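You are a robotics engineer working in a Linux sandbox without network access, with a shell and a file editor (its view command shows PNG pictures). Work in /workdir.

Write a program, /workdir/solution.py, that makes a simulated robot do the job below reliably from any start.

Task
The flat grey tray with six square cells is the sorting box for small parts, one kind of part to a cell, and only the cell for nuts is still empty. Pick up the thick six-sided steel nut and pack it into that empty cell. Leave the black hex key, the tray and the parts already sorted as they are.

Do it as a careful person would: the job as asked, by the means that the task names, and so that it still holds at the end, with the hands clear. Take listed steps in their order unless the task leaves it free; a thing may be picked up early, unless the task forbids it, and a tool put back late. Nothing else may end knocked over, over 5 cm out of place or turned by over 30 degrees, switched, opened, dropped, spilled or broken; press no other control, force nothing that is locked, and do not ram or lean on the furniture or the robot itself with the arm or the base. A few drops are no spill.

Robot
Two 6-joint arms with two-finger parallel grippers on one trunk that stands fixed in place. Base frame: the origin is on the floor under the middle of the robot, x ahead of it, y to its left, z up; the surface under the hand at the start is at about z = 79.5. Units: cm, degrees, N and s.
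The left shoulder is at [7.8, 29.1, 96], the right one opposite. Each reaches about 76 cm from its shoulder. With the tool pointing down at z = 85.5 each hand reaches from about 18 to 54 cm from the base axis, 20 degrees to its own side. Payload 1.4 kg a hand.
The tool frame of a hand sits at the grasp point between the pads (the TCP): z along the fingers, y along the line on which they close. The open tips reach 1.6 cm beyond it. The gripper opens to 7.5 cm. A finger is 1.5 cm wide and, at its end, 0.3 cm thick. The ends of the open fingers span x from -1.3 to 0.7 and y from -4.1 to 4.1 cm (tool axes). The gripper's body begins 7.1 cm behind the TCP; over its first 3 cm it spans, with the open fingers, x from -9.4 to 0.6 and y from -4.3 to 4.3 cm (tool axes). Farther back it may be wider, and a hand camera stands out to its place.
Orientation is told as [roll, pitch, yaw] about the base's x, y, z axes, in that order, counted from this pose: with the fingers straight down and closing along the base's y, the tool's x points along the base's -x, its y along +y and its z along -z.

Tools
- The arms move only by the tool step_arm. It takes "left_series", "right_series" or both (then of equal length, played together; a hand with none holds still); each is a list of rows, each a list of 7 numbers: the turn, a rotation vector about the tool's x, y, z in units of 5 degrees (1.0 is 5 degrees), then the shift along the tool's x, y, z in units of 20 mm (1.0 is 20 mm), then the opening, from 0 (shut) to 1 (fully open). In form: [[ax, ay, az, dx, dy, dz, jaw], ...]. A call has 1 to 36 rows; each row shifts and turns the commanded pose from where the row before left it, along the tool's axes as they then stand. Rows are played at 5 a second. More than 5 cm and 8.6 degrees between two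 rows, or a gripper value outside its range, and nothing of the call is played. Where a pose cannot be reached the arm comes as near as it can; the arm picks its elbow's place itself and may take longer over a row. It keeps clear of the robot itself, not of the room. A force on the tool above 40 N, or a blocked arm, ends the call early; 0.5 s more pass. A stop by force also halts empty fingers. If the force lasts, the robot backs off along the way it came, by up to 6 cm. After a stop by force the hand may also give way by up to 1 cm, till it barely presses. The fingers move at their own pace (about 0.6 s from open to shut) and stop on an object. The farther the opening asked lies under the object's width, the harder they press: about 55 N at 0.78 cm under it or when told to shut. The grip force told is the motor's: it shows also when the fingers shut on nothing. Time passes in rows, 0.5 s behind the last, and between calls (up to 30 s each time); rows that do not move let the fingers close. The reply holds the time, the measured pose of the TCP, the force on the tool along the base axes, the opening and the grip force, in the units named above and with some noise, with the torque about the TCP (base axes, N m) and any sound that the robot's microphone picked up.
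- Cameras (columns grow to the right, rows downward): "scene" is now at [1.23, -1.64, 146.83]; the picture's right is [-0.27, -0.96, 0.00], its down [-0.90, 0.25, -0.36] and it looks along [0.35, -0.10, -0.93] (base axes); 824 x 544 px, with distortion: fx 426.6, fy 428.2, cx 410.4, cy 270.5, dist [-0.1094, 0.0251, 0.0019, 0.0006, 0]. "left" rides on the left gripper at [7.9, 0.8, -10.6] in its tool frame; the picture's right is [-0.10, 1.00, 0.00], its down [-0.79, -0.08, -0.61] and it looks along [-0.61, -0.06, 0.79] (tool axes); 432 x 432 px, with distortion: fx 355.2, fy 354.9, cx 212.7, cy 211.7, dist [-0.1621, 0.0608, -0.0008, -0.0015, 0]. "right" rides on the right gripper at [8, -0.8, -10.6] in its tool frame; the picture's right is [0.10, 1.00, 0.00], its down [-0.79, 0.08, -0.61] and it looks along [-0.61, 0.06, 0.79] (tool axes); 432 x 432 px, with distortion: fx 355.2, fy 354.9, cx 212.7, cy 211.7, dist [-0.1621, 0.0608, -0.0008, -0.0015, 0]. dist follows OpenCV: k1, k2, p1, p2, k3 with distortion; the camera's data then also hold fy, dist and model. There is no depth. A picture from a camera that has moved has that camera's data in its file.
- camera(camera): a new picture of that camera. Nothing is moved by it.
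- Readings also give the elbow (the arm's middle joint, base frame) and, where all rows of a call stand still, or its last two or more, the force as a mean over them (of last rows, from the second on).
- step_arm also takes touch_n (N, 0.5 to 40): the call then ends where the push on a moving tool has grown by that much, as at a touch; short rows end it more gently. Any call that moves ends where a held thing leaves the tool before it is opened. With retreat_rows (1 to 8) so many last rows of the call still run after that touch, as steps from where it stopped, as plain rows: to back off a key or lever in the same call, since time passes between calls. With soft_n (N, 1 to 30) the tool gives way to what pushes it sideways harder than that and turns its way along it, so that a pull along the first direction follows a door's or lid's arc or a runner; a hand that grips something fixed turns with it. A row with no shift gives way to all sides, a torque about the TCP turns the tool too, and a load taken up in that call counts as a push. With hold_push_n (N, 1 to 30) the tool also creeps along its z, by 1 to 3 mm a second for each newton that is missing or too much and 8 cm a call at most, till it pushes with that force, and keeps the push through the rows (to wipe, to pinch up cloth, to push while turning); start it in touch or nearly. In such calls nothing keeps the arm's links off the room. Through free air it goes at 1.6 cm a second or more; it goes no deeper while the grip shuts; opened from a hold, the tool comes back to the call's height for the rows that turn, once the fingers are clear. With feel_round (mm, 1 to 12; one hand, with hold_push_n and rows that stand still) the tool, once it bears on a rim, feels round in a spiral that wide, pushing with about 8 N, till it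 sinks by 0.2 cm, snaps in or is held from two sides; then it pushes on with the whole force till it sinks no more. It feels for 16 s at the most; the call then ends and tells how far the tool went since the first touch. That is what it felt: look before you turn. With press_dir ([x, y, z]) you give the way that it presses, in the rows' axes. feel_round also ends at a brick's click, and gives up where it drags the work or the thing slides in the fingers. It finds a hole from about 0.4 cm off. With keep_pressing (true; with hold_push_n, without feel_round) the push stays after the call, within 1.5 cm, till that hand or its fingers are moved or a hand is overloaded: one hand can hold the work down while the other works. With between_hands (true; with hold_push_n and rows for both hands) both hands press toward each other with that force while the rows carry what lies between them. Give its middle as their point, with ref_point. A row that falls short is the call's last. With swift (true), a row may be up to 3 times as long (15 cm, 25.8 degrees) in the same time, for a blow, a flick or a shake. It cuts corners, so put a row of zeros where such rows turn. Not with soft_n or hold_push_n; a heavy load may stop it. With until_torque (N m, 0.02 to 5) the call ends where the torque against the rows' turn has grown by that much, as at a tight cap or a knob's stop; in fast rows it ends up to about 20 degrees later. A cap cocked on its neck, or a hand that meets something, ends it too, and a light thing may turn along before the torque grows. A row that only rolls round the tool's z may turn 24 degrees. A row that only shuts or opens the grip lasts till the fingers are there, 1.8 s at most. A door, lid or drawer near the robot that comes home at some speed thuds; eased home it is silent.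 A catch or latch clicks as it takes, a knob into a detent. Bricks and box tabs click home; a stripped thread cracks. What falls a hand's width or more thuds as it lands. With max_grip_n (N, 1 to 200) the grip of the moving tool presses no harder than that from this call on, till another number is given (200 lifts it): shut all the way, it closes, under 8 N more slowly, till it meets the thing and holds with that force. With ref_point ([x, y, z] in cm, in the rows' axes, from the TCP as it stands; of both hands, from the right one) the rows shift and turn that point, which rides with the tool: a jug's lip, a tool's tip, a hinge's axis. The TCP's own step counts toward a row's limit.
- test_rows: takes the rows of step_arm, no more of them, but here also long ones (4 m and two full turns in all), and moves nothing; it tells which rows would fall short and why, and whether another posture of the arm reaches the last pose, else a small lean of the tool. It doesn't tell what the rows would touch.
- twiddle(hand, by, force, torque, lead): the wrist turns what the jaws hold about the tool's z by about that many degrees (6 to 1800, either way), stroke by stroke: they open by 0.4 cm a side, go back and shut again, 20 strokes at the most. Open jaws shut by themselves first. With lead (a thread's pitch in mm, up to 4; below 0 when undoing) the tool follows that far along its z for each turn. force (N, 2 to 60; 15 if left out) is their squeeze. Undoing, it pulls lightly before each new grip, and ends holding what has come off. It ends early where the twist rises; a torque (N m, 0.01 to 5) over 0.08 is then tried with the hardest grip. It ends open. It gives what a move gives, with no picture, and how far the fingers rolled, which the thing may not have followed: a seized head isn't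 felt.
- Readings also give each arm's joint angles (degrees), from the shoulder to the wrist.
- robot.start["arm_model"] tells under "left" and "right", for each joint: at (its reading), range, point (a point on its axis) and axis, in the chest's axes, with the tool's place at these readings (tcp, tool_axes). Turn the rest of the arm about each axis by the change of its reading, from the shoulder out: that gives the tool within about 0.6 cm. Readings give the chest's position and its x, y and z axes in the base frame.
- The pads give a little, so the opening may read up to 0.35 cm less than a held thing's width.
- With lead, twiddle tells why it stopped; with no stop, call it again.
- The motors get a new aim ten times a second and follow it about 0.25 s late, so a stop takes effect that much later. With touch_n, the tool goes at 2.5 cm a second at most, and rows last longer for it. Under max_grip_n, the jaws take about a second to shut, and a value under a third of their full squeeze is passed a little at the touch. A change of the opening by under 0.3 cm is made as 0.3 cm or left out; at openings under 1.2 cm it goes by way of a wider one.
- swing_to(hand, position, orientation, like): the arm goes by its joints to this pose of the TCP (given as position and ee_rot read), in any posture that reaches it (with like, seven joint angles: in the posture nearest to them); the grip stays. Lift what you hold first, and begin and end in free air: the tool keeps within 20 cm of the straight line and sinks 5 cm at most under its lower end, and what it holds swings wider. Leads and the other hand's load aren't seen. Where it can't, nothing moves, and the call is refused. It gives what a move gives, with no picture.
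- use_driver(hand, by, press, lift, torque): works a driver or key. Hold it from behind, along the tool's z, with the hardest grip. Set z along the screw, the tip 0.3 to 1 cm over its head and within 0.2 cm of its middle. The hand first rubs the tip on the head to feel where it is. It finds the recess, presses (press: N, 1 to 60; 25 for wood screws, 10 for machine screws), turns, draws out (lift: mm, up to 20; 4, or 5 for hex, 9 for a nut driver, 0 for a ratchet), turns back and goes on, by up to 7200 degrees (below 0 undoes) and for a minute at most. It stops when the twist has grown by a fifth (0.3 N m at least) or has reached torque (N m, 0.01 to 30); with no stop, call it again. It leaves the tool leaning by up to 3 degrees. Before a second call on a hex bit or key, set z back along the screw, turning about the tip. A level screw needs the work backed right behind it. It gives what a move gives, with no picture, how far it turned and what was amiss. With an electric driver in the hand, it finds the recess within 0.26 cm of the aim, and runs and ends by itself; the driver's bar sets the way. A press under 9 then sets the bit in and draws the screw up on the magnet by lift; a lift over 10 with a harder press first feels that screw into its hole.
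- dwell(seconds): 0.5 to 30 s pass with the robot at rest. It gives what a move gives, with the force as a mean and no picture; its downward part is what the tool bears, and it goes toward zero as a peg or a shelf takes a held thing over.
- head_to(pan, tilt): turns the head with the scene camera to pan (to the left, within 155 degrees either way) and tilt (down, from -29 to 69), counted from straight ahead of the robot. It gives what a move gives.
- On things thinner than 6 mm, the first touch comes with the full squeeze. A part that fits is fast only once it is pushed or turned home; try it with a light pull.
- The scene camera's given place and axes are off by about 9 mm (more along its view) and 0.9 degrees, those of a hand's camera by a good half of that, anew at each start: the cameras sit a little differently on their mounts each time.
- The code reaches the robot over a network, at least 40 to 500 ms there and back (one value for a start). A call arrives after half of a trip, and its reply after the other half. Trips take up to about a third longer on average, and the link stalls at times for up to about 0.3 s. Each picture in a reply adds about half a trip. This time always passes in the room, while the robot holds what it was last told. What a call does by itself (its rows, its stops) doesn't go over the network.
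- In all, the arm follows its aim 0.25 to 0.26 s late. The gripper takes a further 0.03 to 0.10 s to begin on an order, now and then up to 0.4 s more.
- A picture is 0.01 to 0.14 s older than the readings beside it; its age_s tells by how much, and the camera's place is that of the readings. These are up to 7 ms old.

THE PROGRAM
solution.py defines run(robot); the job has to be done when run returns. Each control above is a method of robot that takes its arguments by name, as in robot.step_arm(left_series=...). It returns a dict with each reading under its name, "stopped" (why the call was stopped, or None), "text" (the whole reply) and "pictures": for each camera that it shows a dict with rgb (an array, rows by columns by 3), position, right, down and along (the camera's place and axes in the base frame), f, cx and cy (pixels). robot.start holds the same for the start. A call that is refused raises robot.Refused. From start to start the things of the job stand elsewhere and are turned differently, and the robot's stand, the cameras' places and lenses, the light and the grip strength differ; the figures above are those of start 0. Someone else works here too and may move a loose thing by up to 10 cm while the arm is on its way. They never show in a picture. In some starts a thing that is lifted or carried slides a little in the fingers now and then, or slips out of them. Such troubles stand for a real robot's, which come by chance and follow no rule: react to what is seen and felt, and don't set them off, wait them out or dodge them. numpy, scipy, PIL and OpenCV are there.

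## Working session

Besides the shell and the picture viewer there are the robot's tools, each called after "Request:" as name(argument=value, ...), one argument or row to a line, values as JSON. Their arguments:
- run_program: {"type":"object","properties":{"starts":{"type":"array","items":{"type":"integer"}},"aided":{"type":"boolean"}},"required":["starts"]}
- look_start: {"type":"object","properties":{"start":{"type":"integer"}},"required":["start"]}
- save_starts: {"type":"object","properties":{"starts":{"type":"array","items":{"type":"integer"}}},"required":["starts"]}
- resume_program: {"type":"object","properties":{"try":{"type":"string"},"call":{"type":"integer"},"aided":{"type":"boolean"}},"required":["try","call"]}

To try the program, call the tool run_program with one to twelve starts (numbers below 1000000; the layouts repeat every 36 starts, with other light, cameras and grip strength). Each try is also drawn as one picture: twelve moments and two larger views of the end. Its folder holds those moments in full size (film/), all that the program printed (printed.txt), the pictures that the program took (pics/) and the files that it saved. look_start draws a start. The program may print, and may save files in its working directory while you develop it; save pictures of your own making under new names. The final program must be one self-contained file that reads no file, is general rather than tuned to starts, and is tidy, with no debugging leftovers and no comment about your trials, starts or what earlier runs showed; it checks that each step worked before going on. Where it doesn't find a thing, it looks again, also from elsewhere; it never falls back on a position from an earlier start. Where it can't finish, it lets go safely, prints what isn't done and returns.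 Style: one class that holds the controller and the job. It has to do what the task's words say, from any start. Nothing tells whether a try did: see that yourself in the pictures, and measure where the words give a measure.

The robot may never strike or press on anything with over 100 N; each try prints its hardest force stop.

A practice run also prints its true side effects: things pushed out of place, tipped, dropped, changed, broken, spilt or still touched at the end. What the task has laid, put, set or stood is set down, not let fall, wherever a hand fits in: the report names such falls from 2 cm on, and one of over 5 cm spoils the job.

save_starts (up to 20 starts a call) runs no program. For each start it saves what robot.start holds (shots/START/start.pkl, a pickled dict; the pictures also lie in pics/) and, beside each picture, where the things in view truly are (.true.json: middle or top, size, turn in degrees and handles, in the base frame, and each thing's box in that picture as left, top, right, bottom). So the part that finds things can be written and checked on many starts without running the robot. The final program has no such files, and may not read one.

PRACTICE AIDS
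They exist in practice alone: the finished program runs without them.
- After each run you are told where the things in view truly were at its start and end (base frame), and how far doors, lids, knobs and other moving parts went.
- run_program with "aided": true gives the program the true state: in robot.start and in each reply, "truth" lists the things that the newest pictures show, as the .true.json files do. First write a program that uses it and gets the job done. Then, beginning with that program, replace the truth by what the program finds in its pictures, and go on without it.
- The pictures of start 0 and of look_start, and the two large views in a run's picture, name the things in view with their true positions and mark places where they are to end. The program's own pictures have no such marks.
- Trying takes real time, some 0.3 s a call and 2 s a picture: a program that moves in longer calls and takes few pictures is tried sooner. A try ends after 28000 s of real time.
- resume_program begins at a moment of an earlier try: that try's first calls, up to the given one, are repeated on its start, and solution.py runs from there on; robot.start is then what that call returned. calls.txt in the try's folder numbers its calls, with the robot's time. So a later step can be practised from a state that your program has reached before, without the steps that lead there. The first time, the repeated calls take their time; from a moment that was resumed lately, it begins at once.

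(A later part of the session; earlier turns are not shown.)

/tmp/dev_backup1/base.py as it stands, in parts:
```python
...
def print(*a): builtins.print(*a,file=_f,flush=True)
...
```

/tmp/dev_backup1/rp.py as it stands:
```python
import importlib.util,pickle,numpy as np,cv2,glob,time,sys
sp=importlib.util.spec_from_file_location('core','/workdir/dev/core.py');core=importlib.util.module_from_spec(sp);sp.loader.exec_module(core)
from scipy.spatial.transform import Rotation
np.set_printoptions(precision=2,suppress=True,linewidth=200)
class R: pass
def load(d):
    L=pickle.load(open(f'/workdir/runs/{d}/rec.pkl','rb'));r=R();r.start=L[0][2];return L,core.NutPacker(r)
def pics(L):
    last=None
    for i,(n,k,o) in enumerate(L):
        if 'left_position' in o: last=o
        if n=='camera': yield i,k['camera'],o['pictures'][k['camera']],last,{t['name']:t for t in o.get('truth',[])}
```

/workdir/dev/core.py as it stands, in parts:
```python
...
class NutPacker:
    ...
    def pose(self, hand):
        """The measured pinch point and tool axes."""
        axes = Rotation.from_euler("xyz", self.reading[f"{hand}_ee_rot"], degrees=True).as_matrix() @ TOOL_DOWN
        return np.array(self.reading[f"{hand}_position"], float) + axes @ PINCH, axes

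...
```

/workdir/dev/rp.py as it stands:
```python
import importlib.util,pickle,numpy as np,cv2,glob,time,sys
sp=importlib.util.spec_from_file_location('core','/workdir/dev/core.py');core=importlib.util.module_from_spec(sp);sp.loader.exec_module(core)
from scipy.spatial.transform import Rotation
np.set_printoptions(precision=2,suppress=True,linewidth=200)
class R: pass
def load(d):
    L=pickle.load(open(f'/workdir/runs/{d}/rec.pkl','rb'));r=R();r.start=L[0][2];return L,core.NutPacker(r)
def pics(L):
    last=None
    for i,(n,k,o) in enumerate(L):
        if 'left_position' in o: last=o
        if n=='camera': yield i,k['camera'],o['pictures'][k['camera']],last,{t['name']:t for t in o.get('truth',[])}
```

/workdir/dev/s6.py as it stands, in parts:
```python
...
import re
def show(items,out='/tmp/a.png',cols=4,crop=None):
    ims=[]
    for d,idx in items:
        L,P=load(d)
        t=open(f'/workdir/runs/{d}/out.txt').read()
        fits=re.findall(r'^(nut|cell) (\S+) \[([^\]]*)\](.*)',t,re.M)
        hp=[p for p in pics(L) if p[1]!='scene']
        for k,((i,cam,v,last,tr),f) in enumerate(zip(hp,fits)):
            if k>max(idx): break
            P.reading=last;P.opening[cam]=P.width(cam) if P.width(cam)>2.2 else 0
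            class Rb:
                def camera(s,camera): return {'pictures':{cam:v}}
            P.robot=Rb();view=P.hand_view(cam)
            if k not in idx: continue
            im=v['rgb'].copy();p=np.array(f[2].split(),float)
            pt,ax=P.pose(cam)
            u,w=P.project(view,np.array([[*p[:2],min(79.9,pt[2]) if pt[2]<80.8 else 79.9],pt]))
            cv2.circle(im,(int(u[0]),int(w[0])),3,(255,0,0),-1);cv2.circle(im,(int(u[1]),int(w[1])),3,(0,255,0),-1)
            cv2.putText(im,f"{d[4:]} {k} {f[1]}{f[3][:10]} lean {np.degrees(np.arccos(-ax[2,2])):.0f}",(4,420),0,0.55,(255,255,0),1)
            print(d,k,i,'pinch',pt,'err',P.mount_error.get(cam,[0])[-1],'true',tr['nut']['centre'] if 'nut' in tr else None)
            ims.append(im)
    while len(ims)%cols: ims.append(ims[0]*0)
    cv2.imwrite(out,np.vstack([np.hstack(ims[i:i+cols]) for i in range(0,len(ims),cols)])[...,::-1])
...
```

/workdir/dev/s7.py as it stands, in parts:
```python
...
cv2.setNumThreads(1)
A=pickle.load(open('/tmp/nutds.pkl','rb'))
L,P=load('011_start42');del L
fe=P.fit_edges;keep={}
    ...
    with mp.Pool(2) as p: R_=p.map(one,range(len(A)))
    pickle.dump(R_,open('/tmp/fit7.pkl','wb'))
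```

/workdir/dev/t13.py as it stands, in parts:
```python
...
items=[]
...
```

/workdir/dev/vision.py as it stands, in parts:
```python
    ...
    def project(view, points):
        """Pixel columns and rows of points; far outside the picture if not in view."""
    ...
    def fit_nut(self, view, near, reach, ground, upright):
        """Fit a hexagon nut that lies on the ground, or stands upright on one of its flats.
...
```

```bash
cd /workdir/dev; cat > s9.py <<'E'
from rp import *
A=pickle.load(open('/tmp/nutds.pkl','rb'));F=pickle.load(open('/tmp/fit7.pkl','rb'))
ims=[]
for d in ['011_start42','008_start6','009_start26','011_start47','013_start42','009_start21']:
    j=[j for j,a in enumerate(A) if a['d']==d and a['grip'] is not None][0];a=A[j]
    L,P=load(d)
    v=a['view'];ax=a['ax'];tcp=a['pt']-ax@core.PINCH
    u,w=P.project(v,a['pt'][None]);c=np.array([u[0],w[0]-10]);S=4;H=(70,45)
    def crop(rgb): return cv2.warpAffine(rgb,np.array([[S,0,-S*(c[0]-H[0])],[0,S,-S*(c[1]-H[1])]]),(2*S*H[0],2*S*H[1]),flags=cv2.INTER_CUBIC)
    im=crop(v['rgb']);im2=im.copy()
    o=np.array([(-2.0, 0, -0.35), (-1.3, 0, 0.55), (-0.4, 0, 1.6), (0.65, 0, 1.6),(0.66, 0.25, 1.6), (0.68, 0.47, 0.55), (0.7, 0.7, -0.5)])+(0,1.9,0)
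    for sd in(o,o*(1,-1,1)):
        u,w=P.project(v,tcp+sd@ax.T);cv2.polylines(im2,[np.c_[S*(u-c[0]+H[0]),S*(w-c[1]+H[1])].round().astype(np.int32)],False,(255,255,0),1)
    cv2.putText(im2,f"{d} lean {a['lean']:.0f} depth {F[j][1][3]:.2f}",(4,20),0,0.6,(255,0,0),2)
    held=[p for p in pics(L) if p[1]!='scene' and p[3][p[1]+'_width']<2]
    ims.append(np.hstack([im,im2,crop(held[0][2]['rgb']) if held else im*0]))
cv2.imwrite('/tmp/a.png',np.vstack(ims)[...,::-1])
E
python3 s9.py
```

```text
(no output)
```

View /tmp/a.png

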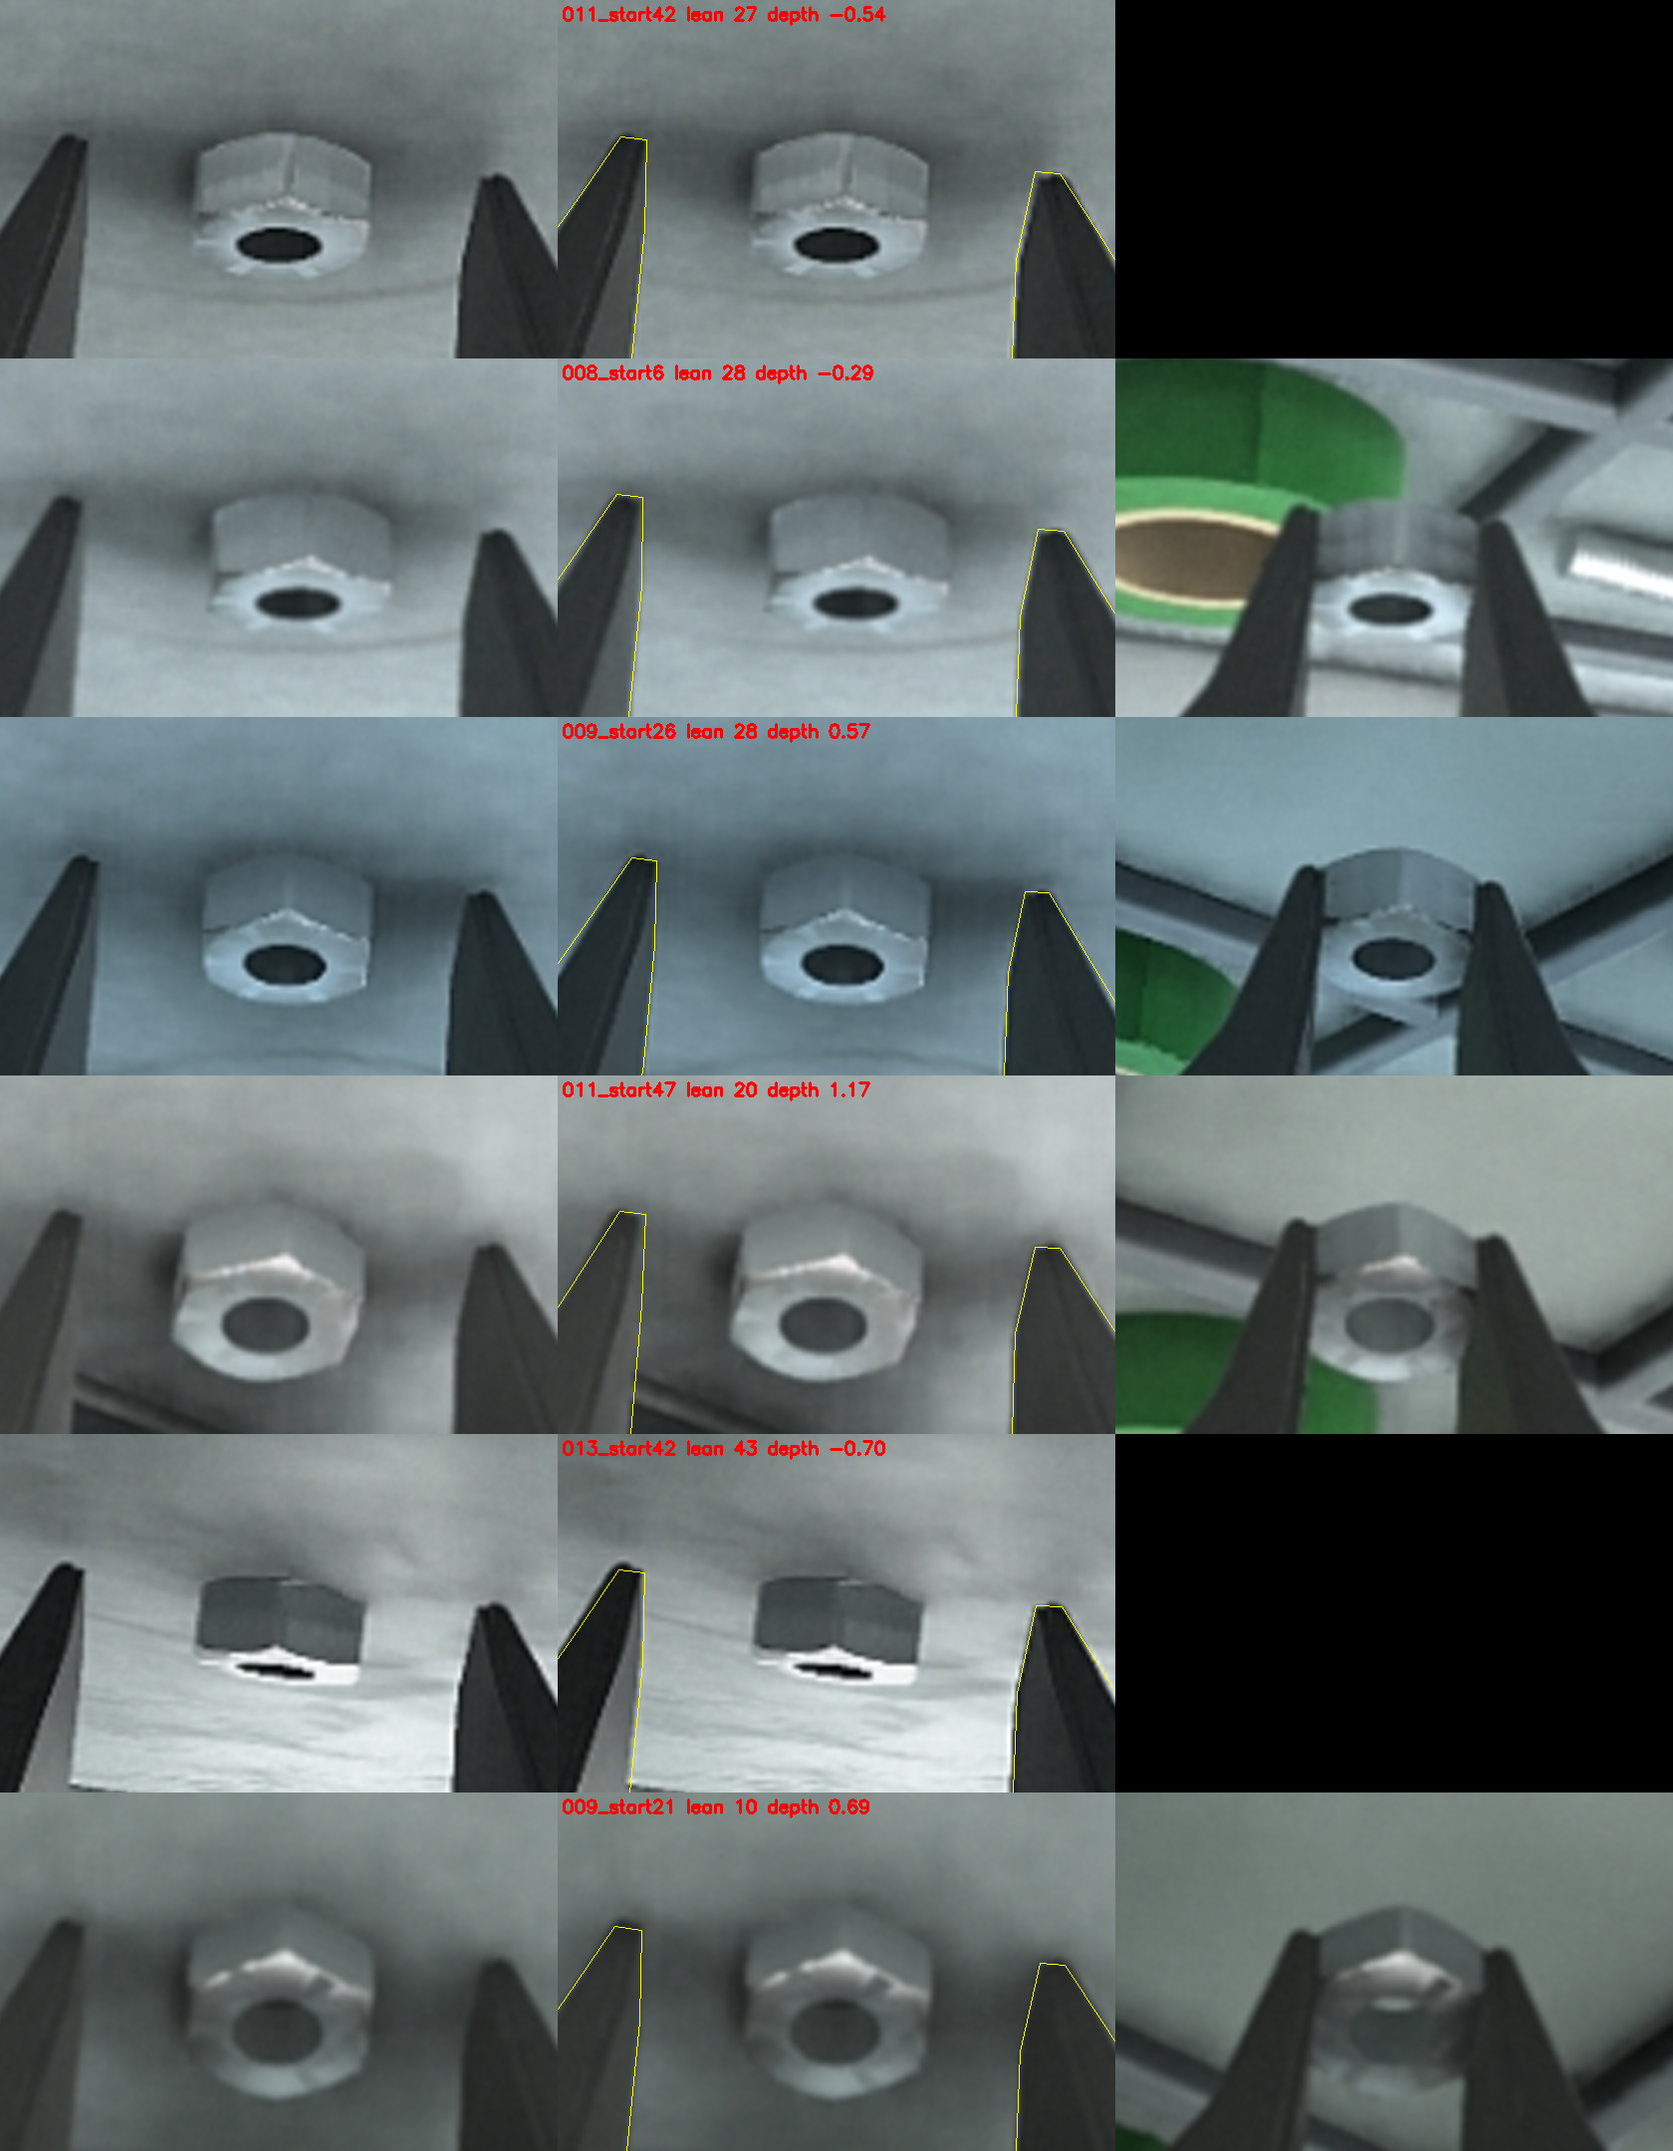

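```bash
cd /workdir/dev; cat > s10.py <<'E'
from rp import *
import multiprocessing as mp
cv2.setNumThreads(1)
A=pickle.load(open('/tmp/nutds.pkl','rb'))
A=[a for a in A if a['stage']==2 and a['lean']<24 and a['true']['tilt'] in(0,180) and a['grip']]
L,P=load('011_start42');del L
fe=P.fit_edges;keep={}
def hook(*a,**k):
    r=fe(*a,**k);keep['b']=r[1];return r
P.fit_edges=hook
def one(c):
    core.NUT_RADIUS,core.NUT_BORE,core.NUT_HEIGHT,core.NUT_CHAMFER=c
    o=[]
    for a in A:
        s,p,y=P.fit_nut(a['view'],a['place'],0.3,a['level'],False);o.append((s,keep['b'][2]))
    o=np.array(o);return c,o[:,0].mean(),np.percentile(o[:,1],[0,10,50,90,100]),o[:,1].std()
if __name__=='__main__':
    C=eval(sys.argv[1])
    with mp.Pool(2) as p:
        for r in p.imap(one,C): print(r[0],'%.3f'%r[1],r[2],'%.2f'%r[3])
E
export OMP_NUM_THREADS=1 OPENBLAS_NUM_THREADS=1; python3 s10.py "[(.92,.41,.8,.09),(.92,.425,.84,.09),(.92,.39,.8,.09),(.92,.41,.76,.09),(.92,.41,.84,.09),(.92,.43,.8,.09),(.92,.41,.8,.05),(.92,.41,.8,.13),(.97,.43,.84,.09),(.98,.42,.8,.09)]"
```

```text
(0.92, 0.41, 0.8, 0.09) 0.460 [0.16 0.37 0.62 0.98 1.18] 0.23
(0.92, 0.425, 0.84, 0.09) 0.455 [0.07 0.24 0.56 0.89 1.27] 0.26
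(0.92, 0.39, 0.8, 0.09) 0.458 [0.17 0.36 0.7  0.99 1.21] 0.25
(0.92, 0.41, 0.76, 0.09) 0.463 [0.24 0.49 0.66 0.93 1.15] 0.20
(0.92, 0.41, 0.84, 0.09) 0.459 [0.09 0.32 0.63 0.93 1.12] 0.24
(0.92, 0.43, 0.8, 0.09) 0.455 [0.13 0.29 0.57 0.92 1.11] 0.24
(0.92, 0.41, 0.8, 0.05) 0.457 [0.07 0.31 0.6  0.99 1.23] 0.26
(0.92, 0.41, 0.8, 0.13) 0.454 [0.18 0.39 0.61 0.94 1.2 ] 0.22
(0.97, 0.43, 0.84, 0.09) 0.462 [-0.7  -0.32 -0.04  0.37  0.74] 0.31
(0.98, 0.42, 0.8, 0.09) 0.464 [-0.69 -0.36 -0.12  0.31  0.67] 0.28
```

```bash
cd /workdir/dev; cat > s11.py <<'E'
from rp import *
L,P=load('013_start1');n=0
for i,(nm,k,o) in enumerate(L):
    if o.get('stopped') and n<4:
        n+=1
        for j in (i-2,i-1,i):
            o=L[j][2]
            if 'left_position' in o:
                P.reading=o;pt,ax=P.pose('left');print(j,pt,o['left_ee_rot'],o['left_joint angles'],o['left_wrist_force'],o['left_wrist_torque'],o['left_width'],'elbow',o['left_elbow'])
        print(o['stopped'][:300])
print(L[0][2]['arm_model']['left']['range'])
del L
le=[]
for d in sorted(glob.glob('/workdir/runs/0[01][0189]_*')):
    L,P=load(d.split('/')[-1])
    for nm,k,o in L:
        for h in('left','right'):
            if h+'_series' in k and abs(k[h+'_series'][-1][6]-2.9/7.5)<1e-3 and len(k[h+'_series'])==4 and not np.any(np.abs(np.array(k[h+'_series'])[:,:6])>1e-6):
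                P.reading=o;pt,ax=P.pose(h)
                if pt[2]<82: le.append(round(np.degrees(np.arccos(-ax[2,2]))))
print(sorted(le))
E
python3 s11.py
```

```text
98 [39.56 18.29 80.2 ] [0.5, -43.5, 4.7] [27.2, 11.6, 0.0, 143.8, -14.1, 111.7, 24.3] [-6.3, 2.4, 10.5] [-0.16, 0.05, -0.11] 3.74 elbow [12.49, 26.7, 121.89]
100 [39.74 17.92 80.27] [-0.7, -43.9, 5.0] [27.3, 11.7, 0.0, 143.9, -15.0, 111.2, 24.4] [0.1, 0.2, 2.2] [0.01, 0.02, -0.06] 2.9 elbow [12.5, 26.59, 121.92]
stopped in row 1 (left hand): the force on the tool passed its limit at 40 N (the readings are from after the stop); the commanded pose is now the measured one
154 [38.4  19.07 80.18] [0.4, -40.9, -27.6] [16.0, 7.8, 0.0, 147.8, -16.1, 82.8, -8.8] [-14.9, 4.4, 26.5] [0.64, 0.07, 0.3] 3.76 elbow [11.39, 28.49, 122.2]
155 [38.27 19.16 79.86] [0.3, -40.6, -27.5] [15.9, 8.4, 0.0, 148.0, -16.4, 82.8, -8.8] [-17.8, 4.4, 30.0] [0.67, 0.02, 0.37] 3.76 elbow [11.59, 28.43, 122.11]
156 [38.28 19.12 80.28] [0.2, -40.8, -27.2] [16.0, 7.3, 0.0, 147.9, -15.5, 82.9, -8.5] [-2.3, 0.2, 5.7] [0.11, 0.05, 0.06] 3.79 elbow [11.21, 28.48, 122.2]
stopped in row 2 (left hand): the force on the tool passed its limit at 48 N (the readings are from after the stop); the commanded pose is now the measured one
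172 [38.54 18.99 80.12] [0.4, -43.0, -29.4] [15.3, 8.1, 0.0, 149.4, -19.7, 80.9, -10.4] [-15.7, 5.1, 28.8] [0.63, 0.07, 0.32] 3.76 elbow [11.49, 28.49, 122.08]
173 [38.45 19.01 79.83] [0.4, -42.9, -29.3] [15.3, 8.6, 0.0, 149.8, -20.5, 80.9, -10.3] [-18.7, 5.5, 32.6] [0.68, -0.04, 0.4] 3.76 elbow [11.69, 28.39, 122.1]
174 [38.48 19.03 80.32] [0.4, -43.5, -29.0] [15.2, 7.4, 0.0, 150.0, -20.1, 81.0, -10.1] [-2.7, 0.5, 4.6] [0.11, 0.11, 0.08] 3.79 elbow [11.21, 28.6, 122.21]
stopped in row 2 (left hand): the force on the tool passed its limit at 47 N (the readings are from after the stop); the commanded pose is now the measured one
190 [38.58 19.02 80.12] [0.4, -43.1, -25.3] [16.6, 8.0, 0.0, 149.9, -20.6, 84.4, -6.4] [-16.0, 4.4, 28.2] [0.58, -0.03, 0.35] 3.76 elbow [11.37, 28.4, 122.11]
191 [38.47 19.03 79.83] [0.3, -43.0, -25.3] [16.5, 8.5, 0.0, 150.2, -21.3, 84.4, -6.4] [-19.8, 4.1, 31.2] [0.68, -0.02, 0.41] 3.76 elbow [11.6, 28.3, 122.09]
192 [38.54 18.99 80.31] [0.4, -43.4, -25.3] [16.6, 7.3, 0.0, 150.2, -20.6, 84.5, -6.3] [-4.5, 0.1, 6.0] [0.11, 0.09, 0.09] 3.79 elbow [11.11, 28.5, 122.22]
stopped in row 2 (left hand): the force on the tool passed its limit at 46 N (the readings are from after the stop); the commanded pose is now the measured one
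[[-148.0, 173.0], [-88.0, 118.0], [0.0, 0.0], [2.0, 175.0], [-88.0, 88.0], [2.0, 178.0], [-118.0, 118.0]]
[10, 13, 14, 17, 18, 22, 22, 22, 22, 22, 22, 23, 24, 25, 25, 25, 27, 28, 28, 29, 29, 31, 31, 32, 32, 32, 32, 32, 32, 33, 33, 33, 33, 34, 35, 35, 35, 36, 36, 40, 42, 42]
```

```bash
cd /workdir/dev; grep -v '^spots\|^fetch' ../runs/013_start9/out.txt | cut -c1-100 | tail -n +72 | tail -48; cat > s12.py <<'E'
from rp import *
mx=[]
for d in sorted(glob.glob('/workdir/runs/0[01][0189]_*')):
    L,P=load(d.split('/')[-1]);f=[];air=[]
    for nm,k,o in L:
        for h in('left','right'):
            if h+'_series' in k:
                P.reading=o;pt,ax=P.pose(h)
                (f if pt[2]<81.6 else air).append(o[h+'_wrist_force'][2])
    mx.append((max(f or [0]),max(air)))
print(np.percentile(mx,[0,10,50,90,100],axis=0).T)
E
python3 s12.py
```

```text
TRUE [43.6, -12.1, 79.9] 0 95.0
nut 0.37 [ 43.29 -11.78] -22 False [0.37, 0.2]
nut 0.35 [ 43.39 -11.81] -18 False [0.35, 0.16]
nut 0.35 [ 45.47 -12.  ] -29 False [0.35, 0.26]
touch 79.63 1.07 -1.38
nut 0.37 [ 47.12 -12.35] -28 False [0.37, 0.2]
touch 79.56 0.92 -1.31
nut 0.36 [ 47.78 -13.26] -28 False [0.36, 0.3]
touch 79.53 -0.02 -1.23
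nut 0.33 [ 47.67 -14.75] -27 False [0.33, 0.23]
touch 79.57 -1.17 -1.13
Setback: the fingers could not be set on either side of the nut.
changes 0.29 [ 43.76 -14.04]
survey [ 43.76 -14.04] (array([60.2, -7. ]), 0.5) [-4.75  0.  ]
TRUE [43.5, -12.2, 79.9] 0 99.0
nut 0.38 [ 43.09 -11.95] -18 False [0.38, 0.24]
nut 0.38 [ 43.26 -12.18] -16 False [0.38, 0.18]
nut 0.39 [ 42.78 -12.59] -21 False [0.39, 0.32]
touch 79.56 -0.69 -0.09
nut 0.38 [ 42.77 -12.68] -19 False [0.38, 0.27]
touch 79.59 -0.2 -0.07
Setback: injected drop.
changes 0.25 [ 44.87 -20.33]
changes 0.23 [ 45.95 -20.4 ] 0.17 [85.1  14.55] 0.12 [39.95 23.25]
changes 0.29 [ 44.42 -20.13] 0.13 [ 34.17 -15.27] 0.09 [84.16 -1.94]
survey [ 44.42 -20.13] (array([59.6, -6.8]), 0.5) [-4.75  0.  ]
TRUE [45.4, -18.4, 80.3] 90 159.0
nut 0.26 [ 45.07 -18.08] -22 True [0.2, 0.26]
nut 0.29 [ 44.89 -19.31] 84 True [0.26, 0.29]
nut 0.32 [ 42.56 -18.78] 376 True [0.27, 0.32]
nut 0.22 [ 44.34 -20.53] 353 True [0.19, 0.22]
touch 79.47 1.87 -1.57
nut 0.29 [ 45.24 -19.17] 176 True [0.22, 0.29]
touch 80.96 0.85 1.5
nut 0.44 [ 45.17 -18.16] 339 True [0.26, 0.44]
touch 79.51 -0.28 0.97
nut 0.39 [ 45.14 -18.17] 340 True [0.3, 0.39]
touch 79.49 -0.11 0.02
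cell 0.37 [55.49 -4.96 79.77] from [54.85 -6.84]
cell 0.35 [55.25 -4.71 79.93] from [55.49 -4.96]
fill 0.67
cell 0.37 [55.43 -4.97 79.86] from [55.45 -7.2 ]
cell 0.37 [55.25 -4.7  79.91] from [55.43 -4.97]
fill 0.72
set 0.07 [54.77 -4.86 80.46]
changes 0.82 [47.9 -3. ] 0.78 [53.   -8.55] 0.08 [ 66.65 -11.7 ]
survey [53.   -8.55] (array([60.2, -7.2]), 0.0) [-4.75  0.  ]
Done: the nut lies in the tray's empty cell.
[[ 4.8   5.82  7.15  8.69 10.3 ]
 [ 1.    1.31  2.2   3.18  6.7 ]]
```

```bash
cd /workdir/dev; cat > s13.py <<'E'
from rp import *
L,P=load('013_start9')
hp=[p for p in pics(L) if p[1]!='scene'][-11:]
ims=[]
for i,cam,v,last,tr in hp[:8]:
    print(i,last[cam+'_width'],{k:(t['centre'],t['yaw'],t['tilt']) for k,t in tr.items() if k in('nut','hex key')});ims.append(v['rgb'])
cv2.imwrite('/tmp/a.png',np.vstack([np.hstack(ims[i:i+4]) for i in (0,4)])[...,::-1])
E
python3 s13.py
```

```text
380 7.51 {'nut': ([45.4, -18.4, 80.3], 159.0, 90), 'hex key': ([42.7, -15.1, 79.9], -82.0, 0)}
382 3.81 {'nut': ([45.4, -18.4, 80.3], 159.0, 90), 'hex key': ([42.7, -15.1, 79.9], -82.0, 0)}
384 3.81 {'nut': ([45.4, -18.4, 80.3], 159.0, 90), 'hex key': ([42.7, -15.1, 79.9], -82.0, 0)}
394 3.77 {'nut': ([45.4, -18.4, 80.3], 159.0, 90), 'hex key': ([42.7, -15.1, 79.9], -82.0, 0)}
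402 3.77 {'nut': ([45.5, -18.3, 80.3], 159.0, 90), 'hex key': ([42.5, -15.2, 79.9], -84.0, 0)}
413 3.77 {'nut': ([45.5, -18.3, 80.3], 159.0, 90), 'hex key': ([42.5, -15.2, 79.9], -84.0, 0)}
425 3.77 {'nut': ([45.5, -18.4, 80.3], 162.0, 90), 'hex key': ([42.4, -15.0, 79.9], -82.0, 0)}
430 1.44 {'nut': ([53.7, -6.7, 84.5], -158.0, 89), 'hex key': ([49.6, -4.7, 82.1], -58.0, 29)}
```

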